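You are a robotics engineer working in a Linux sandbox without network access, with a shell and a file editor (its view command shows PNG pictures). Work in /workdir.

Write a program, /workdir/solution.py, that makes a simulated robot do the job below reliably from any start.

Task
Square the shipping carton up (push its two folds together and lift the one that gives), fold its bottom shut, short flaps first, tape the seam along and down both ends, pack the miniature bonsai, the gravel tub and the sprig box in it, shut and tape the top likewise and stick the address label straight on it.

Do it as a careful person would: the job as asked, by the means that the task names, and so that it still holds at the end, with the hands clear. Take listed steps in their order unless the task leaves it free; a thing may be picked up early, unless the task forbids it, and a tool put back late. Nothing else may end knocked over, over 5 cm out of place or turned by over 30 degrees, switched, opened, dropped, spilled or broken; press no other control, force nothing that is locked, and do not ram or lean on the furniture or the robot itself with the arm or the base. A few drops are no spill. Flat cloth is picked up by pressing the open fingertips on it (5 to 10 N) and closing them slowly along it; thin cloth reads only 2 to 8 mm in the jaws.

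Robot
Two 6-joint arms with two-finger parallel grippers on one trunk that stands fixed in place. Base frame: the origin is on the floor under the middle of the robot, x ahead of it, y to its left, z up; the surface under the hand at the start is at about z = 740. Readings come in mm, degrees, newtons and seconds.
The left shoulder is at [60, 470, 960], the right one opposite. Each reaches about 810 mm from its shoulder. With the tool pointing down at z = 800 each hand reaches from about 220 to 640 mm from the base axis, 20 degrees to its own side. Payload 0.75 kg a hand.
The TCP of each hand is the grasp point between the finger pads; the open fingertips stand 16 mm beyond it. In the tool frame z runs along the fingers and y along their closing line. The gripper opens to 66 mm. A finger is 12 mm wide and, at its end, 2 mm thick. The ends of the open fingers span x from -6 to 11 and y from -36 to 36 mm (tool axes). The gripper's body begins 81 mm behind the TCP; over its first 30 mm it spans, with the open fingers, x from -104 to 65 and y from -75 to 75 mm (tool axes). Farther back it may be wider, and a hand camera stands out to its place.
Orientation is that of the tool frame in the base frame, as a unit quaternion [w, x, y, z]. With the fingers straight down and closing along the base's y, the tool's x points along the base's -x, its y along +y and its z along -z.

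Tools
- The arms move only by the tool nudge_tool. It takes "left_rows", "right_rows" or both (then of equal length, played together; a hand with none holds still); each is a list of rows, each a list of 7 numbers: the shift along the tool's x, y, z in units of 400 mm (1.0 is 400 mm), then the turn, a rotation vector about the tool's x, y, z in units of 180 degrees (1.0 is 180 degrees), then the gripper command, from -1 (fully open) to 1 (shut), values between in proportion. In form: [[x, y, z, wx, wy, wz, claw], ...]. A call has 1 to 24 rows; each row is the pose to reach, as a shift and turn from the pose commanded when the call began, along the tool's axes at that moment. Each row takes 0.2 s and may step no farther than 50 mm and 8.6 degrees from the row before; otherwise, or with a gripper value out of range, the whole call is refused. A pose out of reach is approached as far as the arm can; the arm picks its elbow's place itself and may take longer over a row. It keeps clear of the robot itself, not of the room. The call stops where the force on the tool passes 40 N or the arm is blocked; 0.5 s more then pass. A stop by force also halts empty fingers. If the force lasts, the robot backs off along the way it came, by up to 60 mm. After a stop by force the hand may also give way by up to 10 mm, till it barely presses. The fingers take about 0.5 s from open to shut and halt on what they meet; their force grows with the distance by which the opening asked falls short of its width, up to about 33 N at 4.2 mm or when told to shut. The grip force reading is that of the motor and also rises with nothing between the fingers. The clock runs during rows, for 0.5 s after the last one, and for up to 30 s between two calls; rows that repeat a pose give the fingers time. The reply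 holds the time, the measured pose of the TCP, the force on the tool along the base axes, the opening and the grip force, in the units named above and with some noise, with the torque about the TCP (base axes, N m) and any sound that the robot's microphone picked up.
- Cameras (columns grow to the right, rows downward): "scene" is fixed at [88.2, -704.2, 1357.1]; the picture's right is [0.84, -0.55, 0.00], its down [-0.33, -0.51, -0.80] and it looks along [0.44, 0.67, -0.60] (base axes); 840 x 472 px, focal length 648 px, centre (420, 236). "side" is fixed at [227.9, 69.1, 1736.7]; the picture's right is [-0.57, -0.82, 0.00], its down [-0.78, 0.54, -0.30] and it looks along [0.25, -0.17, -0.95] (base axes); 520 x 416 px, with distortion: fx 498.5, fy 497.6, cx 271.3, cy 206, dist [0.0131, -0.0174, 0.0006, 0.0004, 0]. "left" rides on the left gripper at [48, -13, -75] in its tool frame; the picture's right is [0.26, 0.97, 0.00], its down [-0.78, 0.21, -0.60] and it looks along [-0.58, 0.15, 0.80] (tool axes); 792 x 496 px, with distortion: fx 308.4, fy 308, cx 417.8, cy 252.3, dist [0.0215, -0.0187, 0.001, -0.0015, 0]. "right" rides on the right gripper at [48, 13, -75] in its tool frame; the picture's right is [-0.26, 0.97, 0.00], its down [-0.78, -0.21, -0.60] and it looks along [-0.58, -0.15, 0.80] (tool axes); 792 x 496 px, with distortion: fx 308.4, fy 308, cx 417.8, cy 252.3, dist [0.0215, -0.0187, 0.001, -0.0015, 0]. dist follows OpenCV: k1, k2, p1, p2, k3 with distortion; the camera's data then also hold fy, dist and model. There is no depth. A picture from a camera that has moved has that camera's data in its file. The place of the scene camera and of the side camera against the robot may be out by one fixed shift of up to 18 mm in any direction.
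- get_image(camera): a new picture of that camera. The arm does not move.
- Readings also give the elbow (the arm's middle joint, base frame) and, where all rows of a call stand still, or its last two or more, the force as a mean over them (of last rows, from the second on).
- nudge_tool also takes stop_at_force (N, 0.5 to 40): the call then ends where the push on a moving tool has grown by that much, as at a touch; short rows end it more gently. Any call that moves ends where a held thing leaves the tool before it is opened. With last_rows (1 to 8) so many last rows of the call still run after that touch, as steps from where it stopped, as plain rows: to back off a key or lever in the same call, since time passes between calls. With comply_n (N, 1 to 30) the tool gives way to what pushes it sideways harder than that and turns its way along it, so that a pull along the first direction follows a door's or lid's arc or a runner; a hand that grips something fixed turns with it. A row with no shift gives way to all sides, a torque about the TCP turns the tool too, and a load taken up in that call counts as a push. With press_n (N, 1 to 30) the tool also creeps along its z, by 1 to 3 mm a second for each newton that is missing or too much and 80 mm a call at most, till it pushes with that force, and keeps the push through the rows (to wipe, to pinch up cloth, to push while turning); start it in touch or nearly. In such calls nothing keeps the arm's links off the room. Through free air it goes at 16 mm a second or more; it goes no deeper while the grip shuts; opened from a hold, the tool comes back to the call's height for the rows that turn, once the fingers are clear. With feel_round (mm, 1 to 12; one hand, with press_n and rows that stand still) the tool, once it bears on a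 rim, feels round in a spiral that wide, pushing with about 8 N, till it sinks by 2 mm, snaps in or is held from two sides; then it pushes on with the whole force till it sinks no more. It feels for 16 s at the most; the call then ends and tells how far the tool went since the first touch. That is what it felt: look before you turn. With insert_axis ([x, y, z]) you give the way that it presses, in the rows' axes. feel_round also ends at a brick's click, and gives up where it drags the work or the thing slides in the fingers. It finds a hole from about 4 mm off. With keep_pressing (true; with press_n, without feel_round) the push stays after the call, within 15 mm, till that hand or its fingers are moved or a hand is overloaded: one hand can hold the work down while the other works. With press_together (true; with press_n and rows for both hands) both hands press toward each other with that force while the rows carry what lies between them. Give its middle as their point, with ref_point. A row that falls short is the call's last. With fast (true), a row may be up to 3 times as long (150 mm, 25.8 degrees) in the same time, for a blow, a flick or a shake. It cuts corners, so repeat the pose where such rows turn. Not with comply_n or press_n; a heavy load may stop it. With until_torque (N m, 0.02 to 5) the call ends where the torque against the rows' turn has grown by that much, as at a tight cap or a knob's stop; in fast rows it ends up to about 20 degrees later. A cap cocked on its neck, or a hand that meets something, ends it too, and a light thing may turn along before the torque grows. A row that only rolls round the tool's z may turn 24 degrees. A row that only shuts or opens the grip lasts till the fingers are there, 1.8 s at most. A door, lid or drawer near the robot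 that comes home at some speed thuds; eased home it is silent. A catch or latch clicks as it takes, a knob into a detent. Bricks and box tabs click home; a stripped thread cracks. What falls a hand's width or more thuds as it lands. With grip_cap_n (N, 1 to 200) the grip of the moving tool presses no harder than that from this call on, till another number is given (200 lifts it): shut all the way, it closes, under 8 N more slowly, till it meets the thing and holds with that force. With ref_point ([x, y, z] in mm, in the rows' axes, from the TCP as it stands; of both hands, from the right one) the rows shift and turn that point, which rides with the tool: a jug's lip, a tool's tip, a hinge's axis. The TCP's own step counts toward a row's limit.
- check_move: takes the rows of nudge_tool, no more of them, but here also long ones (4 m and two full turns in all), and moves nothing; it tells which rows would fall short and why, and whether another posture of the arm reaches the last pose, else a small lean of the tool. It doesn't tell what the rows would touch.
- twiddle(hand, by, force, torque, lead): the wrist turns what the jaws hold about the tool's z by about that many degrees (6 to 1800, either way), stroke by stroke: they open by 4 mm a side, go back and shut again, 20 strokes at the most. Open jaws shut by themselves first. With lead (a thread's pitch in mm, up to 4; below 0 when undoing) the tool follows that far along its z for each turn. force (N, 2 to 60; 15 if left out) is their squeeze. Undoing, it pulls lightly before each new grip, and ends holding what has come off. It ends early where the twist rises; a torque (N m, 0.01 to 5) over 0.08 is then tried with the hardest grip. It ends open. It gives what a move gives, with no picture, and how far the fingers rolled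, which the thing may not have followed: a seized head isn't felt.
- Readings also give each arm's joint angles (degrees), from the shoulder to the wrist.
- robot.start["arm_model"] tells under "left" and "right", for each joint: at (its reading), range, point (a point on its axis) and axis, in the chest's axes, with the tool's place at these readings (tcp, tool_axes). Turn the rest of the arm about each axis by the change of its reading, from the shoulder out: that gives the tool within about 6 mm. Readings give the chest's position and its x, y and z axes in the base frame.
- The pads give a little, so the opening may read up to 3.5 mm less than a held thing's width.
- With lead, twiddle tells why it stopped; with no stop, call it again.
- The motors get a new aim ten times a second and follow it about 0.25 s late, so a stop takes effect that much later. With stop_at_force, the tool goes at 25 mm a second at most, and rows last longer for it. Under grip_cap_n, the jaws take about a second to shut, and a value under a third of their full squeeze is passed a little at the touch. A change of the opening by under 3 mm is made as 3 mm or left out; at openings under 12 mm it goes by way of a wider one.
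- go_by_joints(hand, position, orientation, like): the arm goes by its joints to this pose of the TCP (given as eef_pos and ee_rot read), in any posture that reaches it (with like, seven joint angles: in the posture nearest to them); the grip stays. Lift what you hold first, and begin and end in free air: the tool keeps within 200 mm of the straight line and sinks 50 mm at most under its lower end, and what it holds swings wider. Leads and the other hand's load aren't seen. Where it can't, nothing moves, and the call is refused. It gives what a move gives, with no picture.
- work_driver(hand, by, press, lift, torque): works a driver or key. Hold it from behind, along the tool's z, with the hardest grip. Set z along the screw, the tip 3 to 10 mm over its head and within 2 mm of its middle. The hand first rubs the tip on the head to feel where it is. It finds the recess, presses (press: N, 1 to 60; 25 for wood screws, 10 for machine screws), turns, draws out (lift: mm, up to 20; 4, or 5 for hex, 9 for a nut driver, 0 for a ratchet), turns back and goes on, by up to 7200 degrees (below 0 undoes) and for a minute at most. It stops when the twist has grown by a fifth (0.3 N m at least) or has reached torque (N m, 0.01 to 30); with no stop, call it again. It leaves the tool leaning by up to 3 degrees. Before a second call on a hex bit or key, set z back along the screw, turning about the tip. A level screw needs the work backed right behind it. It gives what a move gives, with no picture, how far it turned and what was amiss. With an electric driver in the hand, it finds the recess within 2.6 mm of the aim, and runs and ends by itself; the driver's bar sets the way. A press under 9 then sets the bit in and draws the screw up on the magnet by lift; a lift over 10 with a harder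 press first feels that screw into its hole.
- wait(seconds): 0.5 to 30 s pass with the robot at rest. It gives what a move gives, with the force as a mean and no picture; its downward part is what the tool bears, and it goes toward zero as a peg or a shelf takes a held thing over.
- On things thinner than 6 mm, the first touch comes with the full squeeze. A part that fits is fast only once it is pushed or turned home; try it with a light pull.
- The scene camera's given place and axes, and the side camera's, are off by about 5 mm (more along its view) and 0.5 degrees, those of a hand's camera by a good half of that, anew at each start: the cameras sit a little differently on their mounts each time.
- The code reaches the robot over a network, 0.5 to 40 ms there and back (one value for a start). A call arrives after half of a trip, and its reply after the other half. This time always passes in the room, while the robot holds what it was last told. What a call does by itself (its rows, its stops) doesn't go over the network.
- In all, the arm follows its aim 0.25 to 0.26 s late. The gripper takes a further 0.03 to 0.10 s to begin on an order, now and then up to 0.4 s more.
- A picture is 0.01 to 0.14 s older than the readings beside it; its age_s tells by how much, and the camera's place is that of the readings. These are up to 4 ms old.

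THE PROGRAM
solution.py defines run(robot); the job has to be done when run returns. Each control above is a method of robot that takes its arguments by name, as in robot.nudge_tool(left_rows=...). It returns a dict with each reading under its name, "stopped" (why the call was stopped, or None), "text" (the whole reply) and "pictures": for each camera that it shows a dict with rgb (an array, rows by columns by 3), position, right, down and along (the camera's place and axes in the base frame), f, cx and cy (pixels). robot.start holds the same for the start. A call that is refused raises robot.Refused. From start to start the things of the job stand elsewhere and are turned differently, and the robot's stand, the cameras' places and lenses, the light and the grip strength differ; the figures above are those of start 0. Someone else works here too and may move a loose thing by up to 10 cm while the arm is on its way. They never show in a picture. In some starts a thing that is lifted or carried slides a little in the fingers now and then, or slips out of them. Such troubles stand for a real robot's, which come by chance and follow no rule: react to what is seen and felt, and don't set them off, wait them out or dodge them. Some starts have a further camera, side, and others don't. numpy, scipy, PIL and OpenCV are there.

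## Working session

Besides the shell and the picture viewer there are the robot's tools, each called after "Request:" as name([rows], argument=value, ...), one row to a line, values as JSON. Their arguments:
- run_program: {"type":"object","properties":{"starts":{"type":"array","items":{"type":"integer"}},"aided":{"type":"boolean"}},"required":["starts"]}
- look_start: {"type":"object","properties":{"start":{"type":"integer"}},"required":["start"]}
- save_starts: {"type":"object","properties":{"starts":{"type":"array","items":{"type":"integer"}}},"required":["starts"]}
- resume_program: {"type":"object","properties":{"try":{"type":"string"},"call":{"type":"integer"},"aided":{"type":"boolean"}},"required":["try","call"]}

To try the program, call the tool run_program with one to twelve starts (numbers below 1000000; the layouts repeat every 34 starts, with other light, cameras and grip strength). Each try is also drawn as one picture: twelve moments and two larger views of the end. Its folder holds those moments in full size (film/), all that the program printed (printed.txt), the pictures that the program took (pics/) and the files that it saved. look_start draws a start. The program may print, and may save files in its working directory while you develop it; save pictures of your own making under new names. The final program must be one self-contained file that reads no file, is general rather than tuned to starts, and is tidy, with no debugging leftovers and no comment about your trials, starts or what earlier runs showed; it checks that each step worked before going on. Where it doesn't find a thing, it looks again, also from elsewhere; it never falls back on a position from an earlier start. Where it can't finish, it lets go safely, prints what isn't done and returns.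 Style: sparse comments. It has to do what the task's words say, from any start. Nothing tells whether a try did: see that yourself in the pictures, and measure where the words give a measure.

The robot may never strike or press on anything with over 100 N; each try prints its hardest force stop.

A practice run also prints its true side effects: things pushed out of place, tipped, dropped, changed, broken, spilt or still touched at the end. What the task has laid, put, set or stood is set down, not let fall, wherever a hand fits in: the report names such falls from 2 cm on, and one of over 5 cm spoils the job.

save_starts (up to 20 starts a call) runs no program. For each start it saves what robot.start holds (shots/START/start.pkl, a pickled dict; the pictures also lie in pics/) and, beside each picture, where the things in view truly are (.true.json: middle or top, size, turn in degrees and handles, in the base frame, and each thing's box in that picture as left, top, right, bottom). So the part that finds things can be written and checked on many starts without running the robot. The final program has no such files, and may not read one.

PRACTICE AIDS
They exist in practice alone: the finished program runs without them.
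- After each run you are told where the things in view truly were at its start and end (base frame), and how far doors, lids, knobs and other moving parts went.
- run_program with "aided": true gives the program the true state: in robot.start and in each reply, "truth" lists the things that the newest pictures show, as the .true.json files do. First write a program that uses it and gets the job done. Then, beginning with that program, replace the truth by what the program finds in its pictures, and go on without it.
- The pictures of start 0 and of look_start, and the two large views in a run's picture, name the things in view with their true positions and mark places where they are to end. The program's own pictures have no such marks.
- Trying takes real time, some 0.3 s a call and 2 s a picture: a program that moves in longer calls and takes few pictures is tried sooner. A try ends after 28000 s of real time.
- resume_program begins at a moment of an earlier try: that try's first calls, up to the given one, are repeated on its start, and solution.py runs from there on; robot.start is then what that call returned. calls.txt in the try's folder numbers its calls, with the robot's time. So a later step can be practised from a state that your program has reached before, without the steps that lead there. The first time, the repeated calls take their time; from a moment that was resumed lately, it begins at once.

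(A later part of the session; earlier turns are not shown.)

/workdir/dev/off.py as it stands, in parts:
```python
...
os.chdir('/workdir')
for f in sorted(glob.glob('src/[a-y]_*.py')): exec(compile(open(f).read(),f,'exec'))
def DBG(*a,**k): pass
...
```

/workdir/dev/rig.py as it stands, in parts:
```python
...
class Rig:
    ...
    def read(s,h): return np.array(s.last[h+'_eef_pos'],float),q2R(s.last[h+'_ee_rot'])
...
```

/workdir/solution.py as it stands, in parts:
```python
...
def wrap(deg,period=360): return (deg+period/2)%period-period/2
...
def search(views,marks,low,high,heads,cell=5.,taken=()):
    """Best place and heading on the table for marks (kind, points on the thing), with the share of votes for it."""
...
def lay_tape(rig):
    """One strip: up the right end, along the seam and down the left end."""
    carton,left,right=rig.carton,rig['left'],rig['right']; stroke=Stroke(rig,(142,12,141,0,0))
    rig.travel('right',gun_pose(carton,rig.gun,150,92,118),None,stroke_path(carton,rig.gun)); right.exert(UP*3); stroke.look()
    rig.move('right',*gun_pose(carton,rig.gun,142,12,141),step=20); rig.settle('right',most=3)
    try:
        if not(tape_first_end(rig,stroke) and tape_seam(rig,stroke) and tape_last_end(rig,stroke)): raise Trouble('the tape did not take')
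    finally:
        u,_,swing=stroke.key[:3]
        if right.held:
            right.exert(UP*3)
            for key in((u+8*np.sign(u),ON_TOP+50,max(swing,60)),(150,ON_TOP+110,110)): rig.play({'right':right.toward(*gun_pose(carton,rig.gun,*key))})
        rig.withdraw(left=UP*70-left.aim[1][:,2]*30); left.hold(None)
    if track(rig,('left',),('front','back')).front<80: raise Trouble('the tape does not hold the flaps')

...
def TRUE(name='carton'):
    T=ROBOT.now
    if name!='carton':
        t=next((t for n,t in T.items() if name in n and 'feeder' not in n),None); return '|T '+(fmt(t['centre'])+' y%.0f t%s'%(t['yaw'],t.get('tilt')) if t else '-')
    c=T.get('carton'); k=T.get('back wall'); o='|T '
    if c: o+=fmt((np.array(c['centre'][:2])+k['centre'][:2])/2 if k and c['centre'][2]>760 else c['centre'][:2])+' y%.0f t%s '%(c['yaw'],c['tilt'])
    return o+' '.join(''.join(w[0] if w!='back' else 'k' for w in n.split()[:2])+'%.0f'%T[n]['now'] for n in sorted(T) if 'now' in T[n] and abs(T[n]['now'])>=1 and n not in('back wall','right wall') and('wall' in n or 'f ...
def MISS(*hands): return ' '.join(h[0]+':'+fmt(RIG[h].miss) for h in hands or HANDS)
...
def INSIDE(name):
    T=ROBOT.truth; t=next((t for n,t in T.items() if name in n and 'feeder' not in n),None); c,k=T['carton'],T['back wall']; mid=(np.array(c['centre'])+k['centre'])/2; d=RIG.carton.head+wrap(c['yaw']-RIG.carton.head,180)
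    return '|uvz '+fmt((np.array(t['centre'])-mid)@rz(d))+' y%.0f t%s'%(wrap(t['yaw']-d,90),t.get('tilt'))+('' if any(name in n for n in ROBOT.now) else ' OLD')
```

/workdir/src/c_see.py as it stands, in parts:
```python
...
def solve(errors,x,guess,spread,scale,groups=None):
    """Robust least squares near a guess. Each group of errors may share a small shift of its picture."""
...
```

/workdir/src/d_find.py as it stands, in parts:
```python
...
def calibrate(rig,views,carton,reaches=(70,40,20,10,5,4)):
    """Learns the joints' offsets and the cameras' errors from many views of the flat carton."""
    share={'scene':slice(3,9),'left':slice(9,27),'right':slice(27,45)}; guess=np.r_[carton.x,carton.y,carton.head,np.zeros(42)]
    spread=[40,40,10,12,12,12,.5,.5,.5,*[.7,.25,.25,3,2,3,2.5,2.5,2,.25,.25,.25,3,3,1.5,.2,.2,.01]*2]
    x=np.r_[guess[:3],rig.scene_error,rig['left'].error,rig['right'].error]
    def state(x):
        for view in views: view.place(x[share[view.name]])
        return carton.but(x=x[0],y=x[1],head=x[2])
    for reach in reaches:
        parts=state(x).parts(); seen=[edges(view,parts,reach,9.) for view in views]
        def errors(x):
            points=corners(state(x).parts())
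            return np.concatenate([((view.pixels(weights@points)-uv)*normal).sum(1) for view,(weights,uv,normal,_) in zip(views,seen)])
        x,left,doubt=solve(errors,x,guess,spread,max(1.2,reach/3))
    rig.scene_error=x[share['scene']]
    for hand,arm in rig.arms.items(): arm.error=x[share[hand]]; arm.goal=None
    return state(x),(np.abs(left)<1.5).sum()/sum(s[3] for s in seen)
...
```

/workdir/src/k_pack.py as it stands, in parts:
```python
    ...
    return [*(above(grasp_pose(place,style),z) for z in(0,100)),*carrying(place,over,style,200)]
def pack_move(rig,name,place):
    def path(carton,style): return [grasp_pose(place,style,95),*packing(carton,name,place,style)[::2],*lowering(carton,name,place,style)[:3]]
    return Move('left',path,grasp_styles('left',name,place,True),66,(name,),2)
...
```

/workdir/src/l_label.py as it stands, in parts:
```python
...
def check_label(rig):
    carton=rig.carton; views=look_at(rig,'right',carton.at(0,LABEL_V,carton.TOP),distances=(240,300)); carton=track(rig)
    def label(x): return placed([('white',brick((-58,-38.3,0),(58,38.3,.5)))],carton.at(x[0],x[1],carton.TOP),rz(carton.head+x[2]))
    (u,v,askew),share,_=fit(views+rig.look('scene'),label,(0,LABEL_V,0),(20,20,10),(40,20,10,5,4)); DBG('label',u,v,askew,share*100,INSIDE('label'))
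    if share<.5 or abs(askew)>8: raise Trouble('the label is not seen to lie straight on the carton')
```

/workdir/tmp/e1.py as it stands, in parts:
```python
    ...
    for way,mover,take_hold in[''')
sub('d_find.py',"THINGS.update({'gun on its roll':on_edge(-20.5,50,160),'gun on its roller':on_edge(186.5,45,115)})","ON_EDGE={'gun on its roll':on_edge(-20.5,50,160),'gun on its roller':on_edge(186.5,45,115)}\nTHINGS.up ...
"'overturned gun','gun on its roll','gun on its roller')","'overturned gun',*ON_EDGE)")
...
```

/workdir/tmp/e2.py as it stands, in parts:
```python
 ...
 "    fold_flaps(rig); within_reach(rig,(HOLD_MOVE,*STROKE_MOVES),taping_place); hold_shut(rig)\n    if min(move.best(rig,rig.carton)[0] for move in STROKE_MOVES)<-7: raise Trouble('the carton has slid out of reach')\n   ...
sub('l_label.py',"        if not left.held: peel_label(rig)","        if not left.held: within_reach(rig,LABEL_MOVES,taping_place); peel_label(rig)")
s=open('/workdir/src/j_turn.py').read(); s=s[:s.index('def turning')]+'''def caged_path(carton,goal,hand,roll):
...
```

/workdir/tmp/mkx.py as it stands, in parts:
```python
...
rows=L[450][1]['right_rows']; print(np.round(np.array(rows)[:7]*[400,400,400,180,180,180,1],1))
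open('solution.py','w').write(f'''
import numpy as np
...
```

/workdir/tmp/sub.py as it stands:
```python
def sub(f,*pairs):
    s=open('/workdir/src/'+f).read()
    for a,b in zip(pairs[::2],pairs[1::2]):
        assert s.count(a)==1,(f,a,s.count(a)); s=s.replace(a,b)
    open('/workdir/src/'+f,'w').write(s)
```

View /workdir/tmp/m.png

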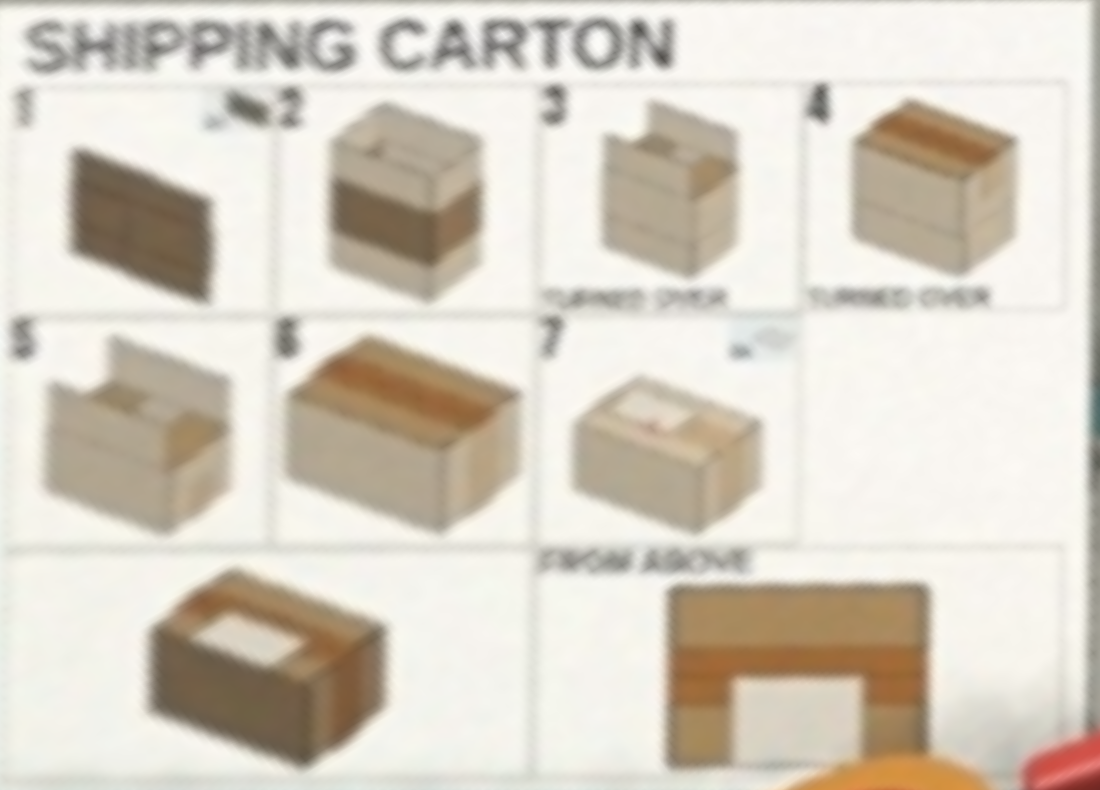

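View /workdir/runs/112_start50/film.png

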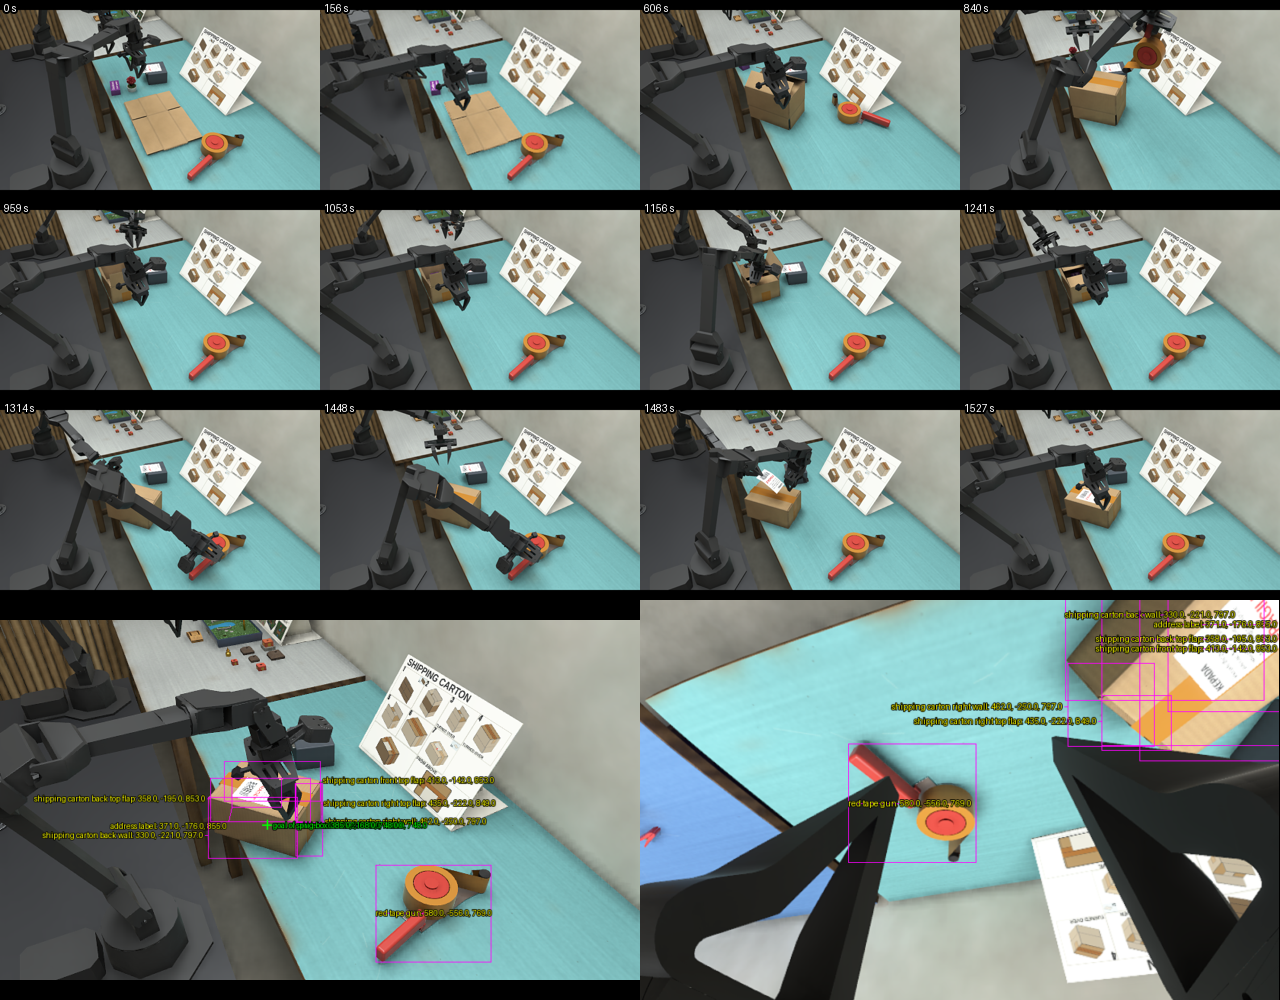

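```bash
cd /workdir && cat > bf <<'E'
#!/usr/bin/env python3
# bf [out]   builds the final solution: no debug hooks, one statement a line, wrapped at 120 columns
import ast,glob,io,os,re,sys,textwrap,tokenize,keyword
os.chdir('/workdir'); W=120
raw=''.join(open(x).read() for x in sorted(glob.glob('src/[a-y]_*.py')))
raw=re.sub(r'^#: (.*)$',lambda m:f'SECTION({m[1]!r})',raw,flags=re.M)
def is_dbg(n): return isinstance(n,ast.Call) and isinstance(n.func,ast.Name) and n.func.id.startswith('DBG')
class Strip(ast.NodeTransformer):
    def visit_Expr(s,n): return None if is_dbg(n.value) else n
    def visit_If(s,n):
        if is_dbg(n.test): return None
        s.generic_visit(n); return n if n.body else None
tree=Strip().visit(ast.parse(raw))
def tokens(s):
    out=[]; depth=0; start=None
    for t in tokenize.generate_tokens(io.StringIO('('+s+')').readline):
        a,b=t.start[1]-1,t.end[1]-1
        if t.type==tokenize.FSTRING_START: depth+=1; start=a if depth==1 else start
        elif t.type==tokenize.FSTRING_END:
            depth-=1
            if not depth: out.append((s[start:b],start,b))
        elif not depth and t.string.strip(): out.append((t.string,a,b))
    return out[1:-1]
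def pairs(T):
    st=[]; out=[]
    for i,t in enumerate(T):
        if t[0] in('(','[','{'): st.append(i)
        elif t[0] in(')',']','}'): j=st.pop(); out.append((j,i,len(st)))
    return out
def dump(s):
    for pre,post in(('',''),('',' pass'),('if 0: pass\n',' pass'),('try: pass\n',' pass')):
        try: return ast.dump(ast.parse(pre+s+post))
        except SyntaxError: pass
def unparen(s):
    want=dump(s)
    if want is None: return s
    again=True
    while again:
        again=False; T=tokens(s)
        for i,j,d in pairs(T):
            if T[i][0]!='(': continue
            inner=T[i+1:j]; top=[t[0] for t in level0(inner)]
            if ',' in top and(d or T[0][0] not in('return',) and not is_multi_assign(s) or inner[-1][0]==','): continue
            if 'and' in top and 'or' in(T[i-1][0],*(t[0] for t in T[j+1:j+2])): continue
            t=s[:T[i][1]]+s[T[i][2]:T[j][1]]+s[T[j][2]:]
            if dump(t)==want: s=t; again=True; break
    return s
def is_multi_assign(s):
    try: n=ast.parse(s).body[0]
    except SyntaxError: return False
    return isinstance(n,ast.Assign) and isinstance(n.targets[0],ast.Tuple)
def level0(T):
    d=0
    for i,t in enumerate(T):
        if t[0] in(')',']','}'): d-=1
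        elif t[0] in('(','[','{'): d+=1
        elif not d: yield(*t,i)
def cuts(s):
    """Best places to cut a bracket's body: (positions, kind)."""
    T=tokens(s); found={}; lam=tgt=False; comp=False
    for w,a,b,i in level0(T):
        binary=i and(T[i-1][0] in(')',']','}') or re.match(r'[\w\'"]',T[i-1][0]) and not keyword.iskeyword(T[i-1][0]) or T[i-1][0] in('None','True','False'))
        if w=='lambda': lam=True
        elif w==':' and lam: lam=False
        elif w=='for': tgt=comp=True; found.setdefault(9,[]).append(a)
        elif w=='in' and tgt: tgt=False
        elif w=='if' and comp: found.setdefault(9,[]).append(a)
        elif w==',' and not lam and not tgt and b<len(s): found.setdefault(8,[]).append(b)
        elif w in('if','else'): found.setdefault(7,[]).append(a)
        elif w=='or': found.setdefault(6,[]).append(a)
        elif w=='and': found.setdefault(5,[]).append(a)
        elif w in('<','>','<=','>=','==','!='): found.setdefault(4,[]).append(a)
        elif w in('&','|'): found.setdefault(3,[]).append(a)
        elif w in('+','-') and binary: found.setdefault(2,[]).append(a)
        elif w in('*','/','@') and binary: found.setdefault(1,[]).append(a)
    return (found[max(found)],max(found)) if found else([],0)
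def body(s,ind):
    if ind+len(s)<=W: return [' '*ind+s]
    at,kind=cuts(s); options=[]
    if at:
        pieces=[s[a:b].strip() for a,b in zip([0]+at,at+[len(s)])]
        if kind==8 and max(map(len,pieces))<32 or kind<=2:
            packed=[pieces[0]]
            for p in pieces[1:]:
                if ind+len(packed[-1])+1+len(p)<=W: packed[-1]+=' '+p
                else: packed.append(p)
            pieces=packed
        options.append([l for p in pieces for l in(bracket(p,ind) if len(pieces)==1 else body(p,ind))])
        if kind>=5 or len(options[0])==len(pieces): return options[0]
    options.append(bracket(s,ind))
    return min(options,key=badness)
def badness(lines): return len(lines)+50*sum(len(l)>W for l in lines)
def bracket(s,ind):
    T=tokens(s); options=[]
    for i,j,d in pairs(T):
        if d or j==i+1: continue
        head,inner,tail=s[:T[i][2]],s[T[i][2]:T[j][1]],s[T[j][1]:]
        if len(inner)<20: continue
        lines=[' '*ind+head,*body(inner,ind+4),*([' '*ind+tail] if ind+len(tail)<=W else bracket(tail[1:],ind)[:0] or [' '*ind+tail])]
        options.append((badness(lines)-len(inner)/1000,lines))
    return min(options)[1] if options else [' '*ind+s]
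def statement(s,ind):
    s=unparen(s)
    if ind+len(s)<=W: return [' '*ind+s]
    T=tokens(s); top=list(level0(T)); options=[bracket(s,ind)]; end=len(s)-s.endswith(':'); start=None
    if T[0][0] in('return','if','elif','while'): start=T[0][2]
    elif T[0][0]=='for': start=next(t[2] for t in top if t[0]=='in')
    elif T[0][0] not in('def','class','with'): start=max((t[2] for t in top if t[0] in('=','+=','-=','*=','&=')),default=None)
    if start and cuts(s[start:end].strip())[0]:
        lines=[' '*ind+s[:start]+' (',*body(s[start:end].strip(),ind+4),' '*ind+')'+s[end:]]
        options.insert(0 if cuts(s[start:end].strip())[1]>=4 else 1,lines)
    return min(options,key=badness)
def is_doc(n): return isinstance(n,ast.Expr) and isinstance(n.value,ast.Constant) and isinstance(n.value.value,str)
def is_section(n): return isinstance(n,ast.Expr) and isinstance(n.value,ast.Call) and getattr(n.value.func,'id','')=='SECTION'
DEFS=(ast.FunctionDef,ast.ClassDef); U=ast.unparse
def block(nodes,ind):
    out=[]; prev=None
    for n in nodes:
        imp=lambda x:isinstance(x,(ast.Import,ast.ImportFrom))
        if prev is None: gap=0
        elif is_section(prev): gap=2 if isinstance(n,DEFS) else 1
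        elif isinstance(n,DEFS) or isinstance(prev,DEFS) or is_section(n): gap=1 if ind else 2
        elif not ind and(is_doc(prev) or imp(prev) and n.lineno>prev.end_lineno+1): gap=1
        else: gap=int(is_doc(prev) and isinstance(n,ast.Assign) and ind==4 and n.col_offset==4 and n.targets[0].__class__ is ast.Tuple and U(n.targets[0]).isupper())
        out+=['']*gap+node(n,ind); prev=n
    return out
def node(n,ind):
    pad=' '*ind; sub=lambda b:block(b,ind+4)
    if is_section(n): return ['# '+n.value.args[0].value]
    if is_doc(n):
        text=n.value.value
        if ind+len(text)+6<=W: return [f'{pad}"""{text}"""']
        return textwrap.wrap('"""'+text,W,initial_indent=pad,subsequent_indent=pad)+[pad+'"""']
    if isinstance(n,ast.FunctionDef): return [pad+'@'+U(d) for d in n.decorator_list]+statement(f'def {n.name}({U(n.args)}):',ind)+sub(n.body)
    if isinstance(n,ast.ClassDef): return [pad+f'class {n.name}'+(f'({", ".join(map(U,n.bases))})' if n.bases else '')+':']+sub(n.body)
    if isinstance(n,ast.If):
        out=statement(f'if {U(n.test)}:',ind)+sub(n.body)
        while len(n.orelse)==1 and isinstance(n.orelse[0],ast.If) and n.orelse[0].col_offset==n.col_offset: n=n.orelse[0]; out+=statement(f'elif {U(n.test)}:',ind)+sub(n.body)
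        return out+([pad+'else:']+sub(n.orelse) if n.orelse else [])
    if isinstance(n,(ast.For,ast.While,ast.With)):
        import copy; m=copy.copy(n); m.body=[ast.Pass()]; m.orelse=[]
        return statement(U(m).split('\n')[0],ind)+sub(n.body)+([pad+'else:']+sub(n.orelse) if getattr(n,'orelse',0) else [])
    if isinstance(n,ast.Try):
        out=[pad+'try:']+sub(n.body)
        for h in n.handlers: out+=[pad+'except '+U(h.type)+(f' as {h.name}' if h.name else '')+':']+sub(h.body)
        return out+([pad+'else:']+sub(n.orelse) if n.orelse else [])+([pad+'finally:']+sub(n.finalbody) if n.finalbody else [])
    return statement(U(n),ind)
text='\n'.join(block(tree.body,0))+'\n'
tree.body=[n for n in tree.body if not is_section(n)]; new=ast.parse(text)
def flat(t):
    for n in ast.walk(t):
        if is_doc(n): n.value.value=' '.join(n.value.value.split())
    return ast.dump(t)
assert flat(new)==flat(tree),'formatting changed the program'
assert not re.search(r'DBG|TRUE\(|MISS\(|INSIDE|truth|\bopen\(',text)
loads=[n.id for n in ast.walk(new) if isinstance(n,ast.Name) and isinstance(n.ctx,ast.Load)]+[n.attr for n in ast.walk(new) if isinstance(n,ast.Attribute) and isinstance(n.ctx,ast.Load)]
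for n in ast.walk(new):
    if isinstance(n,DEFS) and n.name not in loads and not n.name.startswith('__') and n.name!='run': print('unused',n.name)
    if isinstance(n,ast.alias) and(n.asname or n.name) not in loads: print('unused import',n.name)
    if isinstance(n,ast.Attribute) and isinstance(n.ctx,ast.Store) and n.attr not in loads: print('unused attribute',n.attr)
    if isinstance(n,(ast.FunctionDef,ast.Module)):
        used={m.id for m in ast.walk(n) if isinstance(m,ast.Name) and isinstance(m.ctx,ast.Load)}
        for name in {m.id for m in ast.walk(n) if isinstance(m,ast.Name) and isinstance(m.ctx,ast.Store)}-used-{'_'}: print('unused in',getattr(n,'name','module'),name)
        for a in n.args.args if hasattr(n,'args') else():
            if a.arg not in used|{'_','self'}: print('unused argument',n.name,a.arg)
for k,l in enumerate(text.split('\n')):
    if len(l)>W: print('long',k+1,len(l),l.strip()[:60])
open(sys.argv[1] if sys.argv[1:] else 'solution.py','w').write(text); print(text.count('\n'),'lines',len(text),'bytes')
E
chmod +x bf; time ./bf tmp/final.py
```

```text
Traceback (most recent call last):
  File "/workdir/./bf", line 148, in <module>
    text='\n'.join(block(tree.body,0))+'\n'
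                   ~~~~~^^^^^^^^^^^^^
  File "/workdir/./bf", line 125, in block
    out+=['']*gap+node(n,ind); prev=n
                  ~~~~^^^^^^^
  File "/workdir/./bf", line 134, in node
    if isinstance(n,ast.FunctionDef): return [pad+'@'+U(d) for d in n.decorator_list]+statement(f'def {n.name}({U(n.args)}):',ind)+sub(n.body)
                                                                                                                                   ~~~^^^^^^^^
  File "/workdir/./bf", line 128, in <lambda>
    pad=' '*ind; sub=lambda b:block(b,ind+4)
                              ~~~~~^^^^^^^^^
  File "/workdir/./bf", line 125, in block
    out+=['']*gap+node(n,ind); prev=n
                  ~~~~^^^^^^^
  File "/workdir/./bf", line 142, in node
    return statement(U(m).split('\n')[0],ind)+sub(n.body)+([pad+'else:']+sub(n.orelse) if getattr(n,'orelse',0) else [])
                                              ~~~^^^^^^^^
  File "/workdir/./bf", line 128, in <lambda>
    pad=' '*ind; sub=lambda b:block(b,ind+4)
                              ~~~~~^^^^^^^^^
  File "/workdir/./bf", line 125, in block
    out+=['']*gap+node(n,ind); prev=n
                  ~~~~^^^^^^^
  File "/workdir/./bf", line 147, in node
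    return statement(U(n),ind)
  File "/workdir/./bf", line 110, in statement
    lines=[' '*ind+s[:start]+' (',*body(s[start:end].strip(),ind+4),' '*ind+')'+s[end:]]
                                   ~~~~^^^^^^^^^^^^^^^^^^^^^^^^^^^^
  File "/workdir/./bf", line 88, in body
    options.append([l for p in pieces for l in(bracket(p,ind) if len(pieces)==1 else body(p,ind))])
                                                                                     ~~~~^^^^^^^
  File "/workdir/./bf", line 88, in body
    options.append([l for p in pieces for l in(bracket(p,ind) if len(pieces)==1 else body(p,ind))])
                                                                                     ~~~~^^^^^^^
  File "/workdir/./bf", line 88, in body
    options.append([l for p in pieces for l in(bracket(p,ind) if len(pieces)==1 else body(p,ind))])
                                                                                     ~~~~^^^^^^^
  File "/workdir/./bf", line 79, in body
    at,kind=cuts(s); options=[]
            ~~~~^^^
  File "/workdir/./bf", line 60, in cuts
    T=tokens(s); found={}; lam=tgt=False; comp=False
  File "/workdir/./bf", line 16, in tokens
    for t in tokenize.generate_tokens(io.StringIO('('+s+')').readline):
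             ~~~~~~~~~~~~~~~~~~~~~~~~^^^^^^^^^^^^^^^^^^^^^^^^^^^^^^^^^
RecursionError: maximum recursion depth exceeded

real	0m0.415s
user	0m0.394s
sys	0m0.020s
```

```bash
cd /workdir && python3 - <<'E'
s=open('bf').read()
s=s.replace("    return (found[max(found)],max(found)) if found else([],0)","    found={k:[a for a in v if a] for k,v in found.items() if any(v)}\n    return (found[max(found)],max(found)) if found else([],0)")
open('bf','w').write(s)
E
time ./bf tmp/final.py
```

```text
unused in module TOP
unused in module BOARD
unused in module FLAP
unused in calibrate doubt
unused argument pack_move rig
unused in check_label u
unused in check_label v
3440 lines 132155 bytes
real	0m0.892s
user	0m0.879s
sys	0m0.012s
```

```bash
cd /workdir && awk 'length>0' tmp/final.py | wc -l; n=$(grep -n '^THINGS' tmp/final.py | head -1 | cut -d: -f1); sed -n "$n,+32p" tmp/final.py; n=$(grep -n '^def righting' tmp/final.py | cut -d: -f1); sed -n "$n,+50p" tmp/final.py
```

```text
2864
THINGS = {
    'leaflet': Thing(
        [('white', slab(np.array([-211, -96, 0.0]), *np.array([[422, 0, 0], [0, 145.5, 265], [0, 2, 0]])))],
        [
            (
                'white',
                np.array([(x, 145 * t - 96, 265 * t) for x in range(-200, 201, 20) for t in (0.02, 0.3, 0.6, 0.95)])
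            ),
            ('table', patch(-200, 200, -112, -112, 0, 20))
        ],
        range(-130, -49, 5),
        ((-212, -97, 0), (212, 97, 90)),
        ((-212, -49, 0), (212, 97, 180)),
        ((-212, 0, 0), (212, 97, 267))
    ),
    'tape gun': Thing(
        [
            ('red', bar(-152.5, -23.6, -16.8, 29, 10.7, 15, 5)),
            ('card', drum(37.2, 10.1, 4.5, 53.5, 54.1, n=36)),
            ('red', drum(37.2, 10.1, 53.5, 55.2, 36, n=36))
        ],
        [('red', patch(-148, -28, -24, -10, 42, 7)), ('red', disc(36, 10, 54, 28))],
        range(-180, 180, 6),
        ((-154, -30, 0), (0, -5, 45)),
        ((-20, -25, 0), (93, 42, 56)),
        ((2, -50, 0), (70, 65, 56)),
        ((70, -63, 0), (156, 0, 58))
    ),
    'overturned gun': Thing(
        placed(
            [
                ('red', bar(-152.5, -23.6, 16.8, 26, 10.7, 15, 5)),
                ('card', drum(37.2, -10.1, 2, 51, 54.1, n=36)),
def righting(rig, name, place):
    """The next thing to do with a fallen gun: lay it flat, roll it over, or bring it nearer to a better place. Returns
    the path, the way to take hold and the goal.
    """
    if name == 'overturned gun' and workable(rig, name, place):
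        move = roll_move(place)
        return move.path(None, move.best(rig, rig.carton, 2)[1]), partial(close_on_handle, force=14), place
    outline = corners(THINGS[name].parts)[::3]
    x, y, head = rig.gun_home

    def room(way):
        return min(
            block_gap(thing, outline @ rz((place + way)[2]).T + spot(place + way)).min()
            for other, thing in rig.things.items()
            if other not in GUNS
        )

    whole = [
        np.r_[goal[:2] - place[:2], wrap(goal[2] - place[2])]
        for goal in map(np.array, product((min(x, 510), 470), (y, -545), (head, 30, -30)))
        if workable(rig, name, goal)
    ]
    whole += [way - [0, 0, 360 * np.sign(way[2])] for way in whole] + [way * [1, 1, 0.5] for way in whole]
    turning = [way * share for share in (1, 0.6, 0.3) for way in whole]
    straight = [way * [1, 1, 0] for way in turning if norm(way[:2]) > 20]
    if name in ON_EDGE:
        turning, straight = [], sorted(
            (level(place[2] + side) * 80 for side in (-90, 90)), key=lambda way: norm((place + way - rig.gun_home)[:2])
        ) + straight
    for way, mover, take_hold in [
        *((way, slide_move, close_on_handle) for way in turning), *((way, tow_move, press_on_roll) for way in straight)
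    ]:
        if min(room(way * t) for t in np.linspace(0, 1, 12)) < min(5, room(0 * way) - 3):
            continue
        move = mover(name, place, way)
        rating, style = move.best(rig, rig.carton, 2)
        if rating > -1:
            return move.path(None, style), take_hold, place + way
    raise Trouble('the fallen tape gun is out of reach')


def right_gun(rig):
    """Gets a gun that has fallen to where it can be taken, and the right way up."""
    for _ in range(9):
        name = next(name for name in GUNS if name in rig.things)
        if name == 'tape gun' and workable(rig, name, rig.places[name]):
            return
        place, _ = close_in(
            rig, 'right', name, lambda place: righting(rig, name, place), lambda place, planned: planned[0], 50
        )
        path, take_hold, goal = righting(rig, name, place)
```

```bash
cd /workdir/tmp && python3 - <<'E'
from sub import sub
sub('d_find.py',"x,left,doubt=solve(errors,x,guess,spread,max(1.2,reach/3))","x,left,_=solve(errors,x,guess,spread,max(1.2,reach/3))")
sub('l_label.py',"if share<.5 or abs(askew)>8:","if share<.5 or abs(askew)>8 or abs(u)>52 or abs(v)>40:")
s=open('/workdir/src/k_pack.py').read().replace('pack_move(rig,','pack_move('); open('/workdir/src/k_pack.py','w').write(s)
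E
cd ..; grep -n 'pack_move(rig' src/*.py dev/*.py | cut -c1-120; sed -i 's/pack_move(rig,/pack_move(/g' dev/dry2.py; ./bf tmp/final.py; ./bd
```

```text
unused in module BOARD
unused in module FLAP
unused in module TOP
3440 lines 132161 bytes
```

Request:
run_program(starts=[54,55,56,57,58,59,60,61,63,64,65,67], aided=true)

```text
start 54: the program ran to its end; ended at 497 s after 302 calls; force stops 0; side effects: none; picture: runs/113_start54/film.png
truly, at the start (base frame, mm): shipping carton middle [399.0, -115.0, 742.0], turned -92.0 degrees; miniature bonsai middle [368.0, 59.0, 783.0], turned 160.0 degrees; shipping carton inside top [349.0, -114.0, 818.0], turned -92.0 degrees; gravel tub middle [308.0, 211.0, 771.0], turned 143.0 degrees; sprig box middle [483.0, 254.0, 757.0], turned 20.0 degrees; address label middle [588.0, 173.0, 815.0], turned -88.0 degrees; shipping carton left bottom flap middle [310.0, -77.0, 748.0], turned to 0.0 degrees (shut 90.0, open 0.0); shipping carton front bottom flap middle [305.0, -112.0, 742.0], turned to 0.0 degrees (shut 90.0, open 0.0); shipping carton left wall middle [400.0, -80.0, 748.0], turned to 2.0 degrees (shut 90.0, open 0.0); shipping carton back bottom flap middle [301.0, -262.0, 751.0], turned to 0.0 degrees (shut 90.0, open 0.0); shipping carton back wall middle [394.0, -265.0, 751.0], turned to 178.0 degrees (shut 90.0, open 0.0); shipping carton left top flap middle [490.0, -83.0, 748.0], turned to 0.0 degrees (shut 90.0, open 0.0); shipping carton front top flap middle [493.0, -118.0, 742.0], turned to 0.0 degrees (shut 90.0, open 0.0); shipping carton back top flap middle [488.0, -268.0, 751.0], turned to 0.0 degrees (shut 90.0, open 0.0); leaflet middle [701.0, -170.0, 873.0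], turned -94.0 degrees; label feeder middle [614.0, 174.0, 777.0], turned -88.0 degrees
truly, at the end (base frame, mm): shipping carton middle [427.0, -107.0, 742.0], turned -93.0 degrees; miniature bonsai middle [394.0, 390.0, 783.0], turned -160.0 degrees; shipping carton inside top [377.0, -105.0, 818.0], turned -93.0 degrees; gravel tub middle [304.0, 309.0, 771.0], turned 156.0 degrees; sprig box middle [486.0, 310.0, 757.0], turned 26.0 degrees; address label middle [588.0, 173.0, 815.0], turned -88.0 degrees; shipping carton back bottom flap middle [329.0, -201.0, 859.0], turned to -0.7 degrees (shut 90.0, open 0.0); shipping carton right bottom flap middle [330.0, -263.0, 799.0], turned to 1.2 degrees (shut 90.0, open 0.0); shipping carton back wall middle [422.0, -206.0, 859.0], turned to 131.0 degrees (shut 90.0, open 0.0); shipping carton right wall middle [420.0, -268.0, 799.0], turned to 49.0 degrees (shut 90.0, open 0.0); red tape gun middle [446.0, -545.0, 769.0], turned 18.0 degrees; shipping carton back top flap middle [516.0, -210.0, 859.0], turned to 0.0 degrees (shut 90.0, open 0.0); shipping carton front bottom flap middle [333.0, -103.0, 742.0], turned to 0.4 degrees (shut 90.0, open 0.0); shipping carton left bottom flap middle [340.0, -41.0, 802.0], turned to -0.0 degrees (shut 90.0, open 0.0)
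truly, parts that move: shipping carton left bottom flap turns from 90 (shut) to 0 (open) degrees: 0 at the start, 0 to 0 on the way, -0 at the end; shipping carton front bottom flap turns from 90 (shut) to 0 (open) degrees: 0 at the start, -1.4 to 0.4 on the way, 0.4 at the end; shipping carton left wall turns from 90 (shut) to 0 (open) degrees: 2 at the start, 2 to 99.4 on the way, 49 at the end; shipping carton back bottom flap turns from 90 (shut) to 0 (open) degrees: 0 at the start, -0.8 to 0.5 on the way, -0.7 at the end; shipping carton back wall turns from 90 (shut) to 0 (open) degrees: 178 at the start, 80.6 to 178 on the way, 131 at the end; shipping carton left top flap turns from 90 (shut) to 0 (open) degrees: 0 at the start, 0 to 0 on the way, 0 at the end; shipping carton front top flap turns from 90 (shut) to 0 (open) degrees: 0 at the start, 0 to 0.2 on the way, 0.2 at the end; shipping carton back top flap turns from 90 (shut) to 0 (open) degrees: 0 at the start, 0 to 0 on the way, 0 at the end

start 55: the program ran to its end; ended at 1382 s after 1189 calls; force stops 0; side effects: none; picture: runs/113_start55/film.png
truly, at the start (base frame, mm): shipping carton middle [356.0, -76.0, 742.0], turned -74.0 degrees; miniature bonsai middle [344.0, 296.0, 783.0], turned 24.0 degrees; shipping carton inside top [308.0, -89.0, 818.0], turned -74.0 degrees; gravel tub middle [379.0, 194.0, 771.0], turned -120.0 degrees; sprig box middle [469.0, 278.0, 757.0], turned 100.0 degrees; address label middle [562.0, 233.0, 815.0], turned -82.0 degrees; shipping carton left wall middle [347.0, -42.0, 748.0], turned to 2.0 degrees (shut 90.0, open 0.0); shipping carton left bottom flap middle [260.0, -66.0, 748.0], turned to 0.0 degrees (shut 90.0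, open 0.0); shipping carton front bottom flap middle [266.0, -101.0, 742.0], turned to 0.0 degrees (shut 90.0, open 0.0); shipping carton back wall middle [397.0, -220.0, 751.0], turned to 178.0 degrees (shut 90.0, open 0.0); shipping carton left top flap middle [433.0, -17.0, 748.0], turned to 0.0 degrees (shut 90.0, open 0.0); shipping carton front top flap middle [446.0, -50.0, 742.0], turned to 0.0 degrees (shut 90.0, open 0.0); shipping carton back bottom flap middle [307.0, -245.0, 751.0], turned to 0.0 degrees (shut 90.0, open 0.0); shipping carton back top flap middle [487.0, -194.0, 751.0], turned to 0.0 degrees (shut 90.0, open 0.0); label feeder middle [588.0, 236.0, 777.0], turned -82.0 degrees
truly, at the end (base frame, mm): shipping carton middle [439.0, -120.0, 797.0], turned -48.0 degrees; miniature bonsai middle [393.0, -180.0, 788.0], turned -160.0 degrees; shipping carton inside top [382.0, -172.0, 748.0], turned -48.0 degrees; gravel tub middle [438.0, -229.0, 778.0], turned 60.0 degrees; sprig box middle [340.0, -127.0, 765.0], turned 131.0 degrees; address label middle [367.0, -186.0, 855.0], turned -138.0 degrees; shipping carton right top flap middle [432.0, -227.0, 849.0], turned to 90.0 degrees (shut 90.0, open 0.0); shipping carton back top flap middle [355.0, -199.0, 853.0], turned to 90.3 degrees (shut 90.0, open 0.0); red tape gun middle [437.0, -492.0, 769.0], turned 9.0 degrees; shipping carton back wall middle [327.0, -225.0, 797.0], turned to 90.6 degrees (shut 90.0, open 0.0); shipping carton right wall middle [458.0, -255.0, 797.0], turned to 89.4 degrees (shut 90.0, open 0.0); shipping carton front top flap middle [411.0, -146.0, 853.0], turned to 90.2 degrees (shut 90.0, open 0.0); shipping carton left top flap middle [333.0, -118.0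, 849.0], turned to 90.0 degrees (shut 90.0, open 0.0); shipping carton back bottom flap middle [355.0, -199.0, 742.0], turned to 90.0 degrees (shut 90.0, open 0.0); shipping carton left wall middle [307.0, -90.0, 797.0], turned to 89.4 degrees (shut 90.0, open 0.0); shipping carton front bottom flap middle [411.0, -146.0, 742.0], turned to 90.0 degrees (shut 90.0, open 0.0)
truly, parts that move: shipping carton left wall turns from 90 (shut) to 0 (open) degrees: 2 at the start, 2 to 133.5 on the way, 89.4 at the end; shipping carton left bottom flap turns from 90 (shut) to 0 (open) degrees: 0 at the start, 0 to 140.9 on the way, 89.7 at the end; shipping carton front bottom flap turns from 90 (shut) to 0 (open) degrees: 0 at the start, -3.1 to 90.3 on the way, 90 at the end; shipping carton back wall turns from 90 (shut) to 0 (open) degrees: 178 at the start, 46.5 to 178 on the way, 90.6 at the end; shipping carton left top flap turns from 90 (shut) to 0 (open) degrees: 0 at the start, 0 to 140.9 on the way, 90 at the end; shipping carton front top flap turns from 90 (shut) to 0 (open) degrees: 0 at the start, -44.8 to 90.3 on the way, 90.2 at the end; shipping carton back bottom flap turns from 90 (shut) to 0 (open) degrees: 0 at the start, -5.3 to 90.3 on the way, 90 at the end; shipping carton back top flap turns from 90 (shut) to 0 (open) degrees: 0 at the start, -45.6 to 90.3 on the way, 90.3 at the end

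start 56: the program ran to its end; ended at 422 s after 257 calls; force stops 0; side effects: none; picture: runs/113_start56/film.png
truly, at the start (base frame, mm): shipping carton middle [357.0, -119.0, 742.0], turned -101.0 degrees; miniature bonsai middle [310.0, 230.0, 783.0], turned -176.0 degrees; shipping carton inside top [308.0, -109.0, 818.0], turned -101.0 degrees; gravel tub middle [318.0, 88.0, 771.0], turned -7.0 degrees; sprig box middle [412.0, 191.0, 757.0], turned -7.0 degrees; address label middle [557.0, 115.0, 815.0], turned -105.0 degrees; shipping carton left wall middle [364.0, -84.0, 748.0], turned to 2.0 degrees (shut 90.0, open 0.0); shipping carton left bottom flap middle [275.0, -67.0, 748.0], turned to 0.0 degrees (shut 90.0, open 0.0); shipping carton front bottom flap middle [265.0, -101.0, 742.0], turned to 0.0 degrees (shut 90.0, open 0.0); shipping carton left top flap middle [452.0, -102.0, 748.0], turned to 0.0 degrees (shut 90.0, open 0.0); shipping carton back wall middle [328.0, -266.0, 751.0], turned to 178.0 degrees (shut 90.0, open 0.0); shipping carton front top flap middle [449.0, -137.0, 742.0], turned to 0.0 degrees (shut 90.0, open 0.0); shipping carton back bottom flap middle [236.0, -248.0, 751.0], turned to 0.0 degrees (shut 90.0, open 0.0); shipping carton back top flap middle [420.0, -284.0, 751.0], turned to 0.0 degrees (shut 90.0, open 0.0); label feeder middle [582.0, 108.0, 777.0], turned -105.0 degrees; leaflet middle [720.0, -235.0, 873.0], turned -95.0 degrees
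truly, at the end (base frame, mm): shipping carton middle [345.0, -157.0, 742.0], turned -97.0 degrees; miniature bonsai middle [305.0, 311.0, 783.0], turned -164.0 degrees; shipping carton inside top [296.0, -150.0, 818.0], turned -97.0 degrees; gravel tub middle [546.0, 314.0, 771.0], turned 31.0 degrees; sprig box middle [416.0, 314.0, 757.0], turned 7.0 degrees; address label middle [557.0, 115.0, 815.0], turned -105.0 degrees; shipping carton back wall middle [326.0, -305.0, 751.0], turned to 178.0 degrees (shut 90.0, open 0.0); shipping carton back top flap middle [419.0, -317.0, 751.0], turned to 0.0 degrees (shut 90.0, open 0.0); red tape gun middle [399.0, -580.0, 769.0], turned 19.0 degrees; shipping carton back bottom flap middle [233.0, -294.0, 751.0], turned to 0.0 degrees (shut 90.0, open 0.0); shipping carton front top flap middle [438.0, -168.0, 742.0], turned to 0.0 degrees (shut 90.0, open 0.0); shipping carton front bottom flap middle [252.0, -145.0, 742.0], turned to 0.0 degrees (shut 90.0, open 0.0); shipping carton left wall middle [349.0, -122.0, 748.0], turned to 2.0 degrees (shut 90.0, open 0.0); shipping carton left top flap middle [439.0, -133.0, 748.0], turned to 0.0 degrees (shut 90.0, open 0.0); shipping carton left bottom flap middle [260.0, -110.0, 748.0], turned to 0.4 degrees (shut 90.0, open 0.0)
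truly, parts that move: shipping carton left wall turns from 90 (shut) to 0 (open) degrees: 2 at the start, 2 to 2 on the way, 2 at the end; shipping carton left bottom flap turns from 90 (shut) to 0 (open) degrees: 0 at the start, 0 to 0.4 on the way, 0.4 at the end; shipping carton front bottom flap turns from 90 (shut) to 0 (open) degrees: 0 at the start, 0 to 0 on the way, 0 at the end; shipping carton left top flap turns from 90 (shut) to 0 (open) degrees: 0 at the start, 0 to 0 on the way, 0 at the end; shipping carton back wall turns from 90 (shut) to 0 (open) degrees: 178 at the start, 178 to 178 on the way, 178 at the end; shipping carton front top flap turns from 90 (shut) to 0 (open) degrees: 0 at the start, 0 to 0 on the way, 0 at the end; shipping carton back bottom flap turns from 90 (shut) to 0 (open) degrees: 0 at the start, 0 to 0 on the way, 0 at the end; shipping carton back top flap turns from 90 (shut) to 0 (open) degrees: 0 at the start, 0 to 0 on the way, 0 at the end

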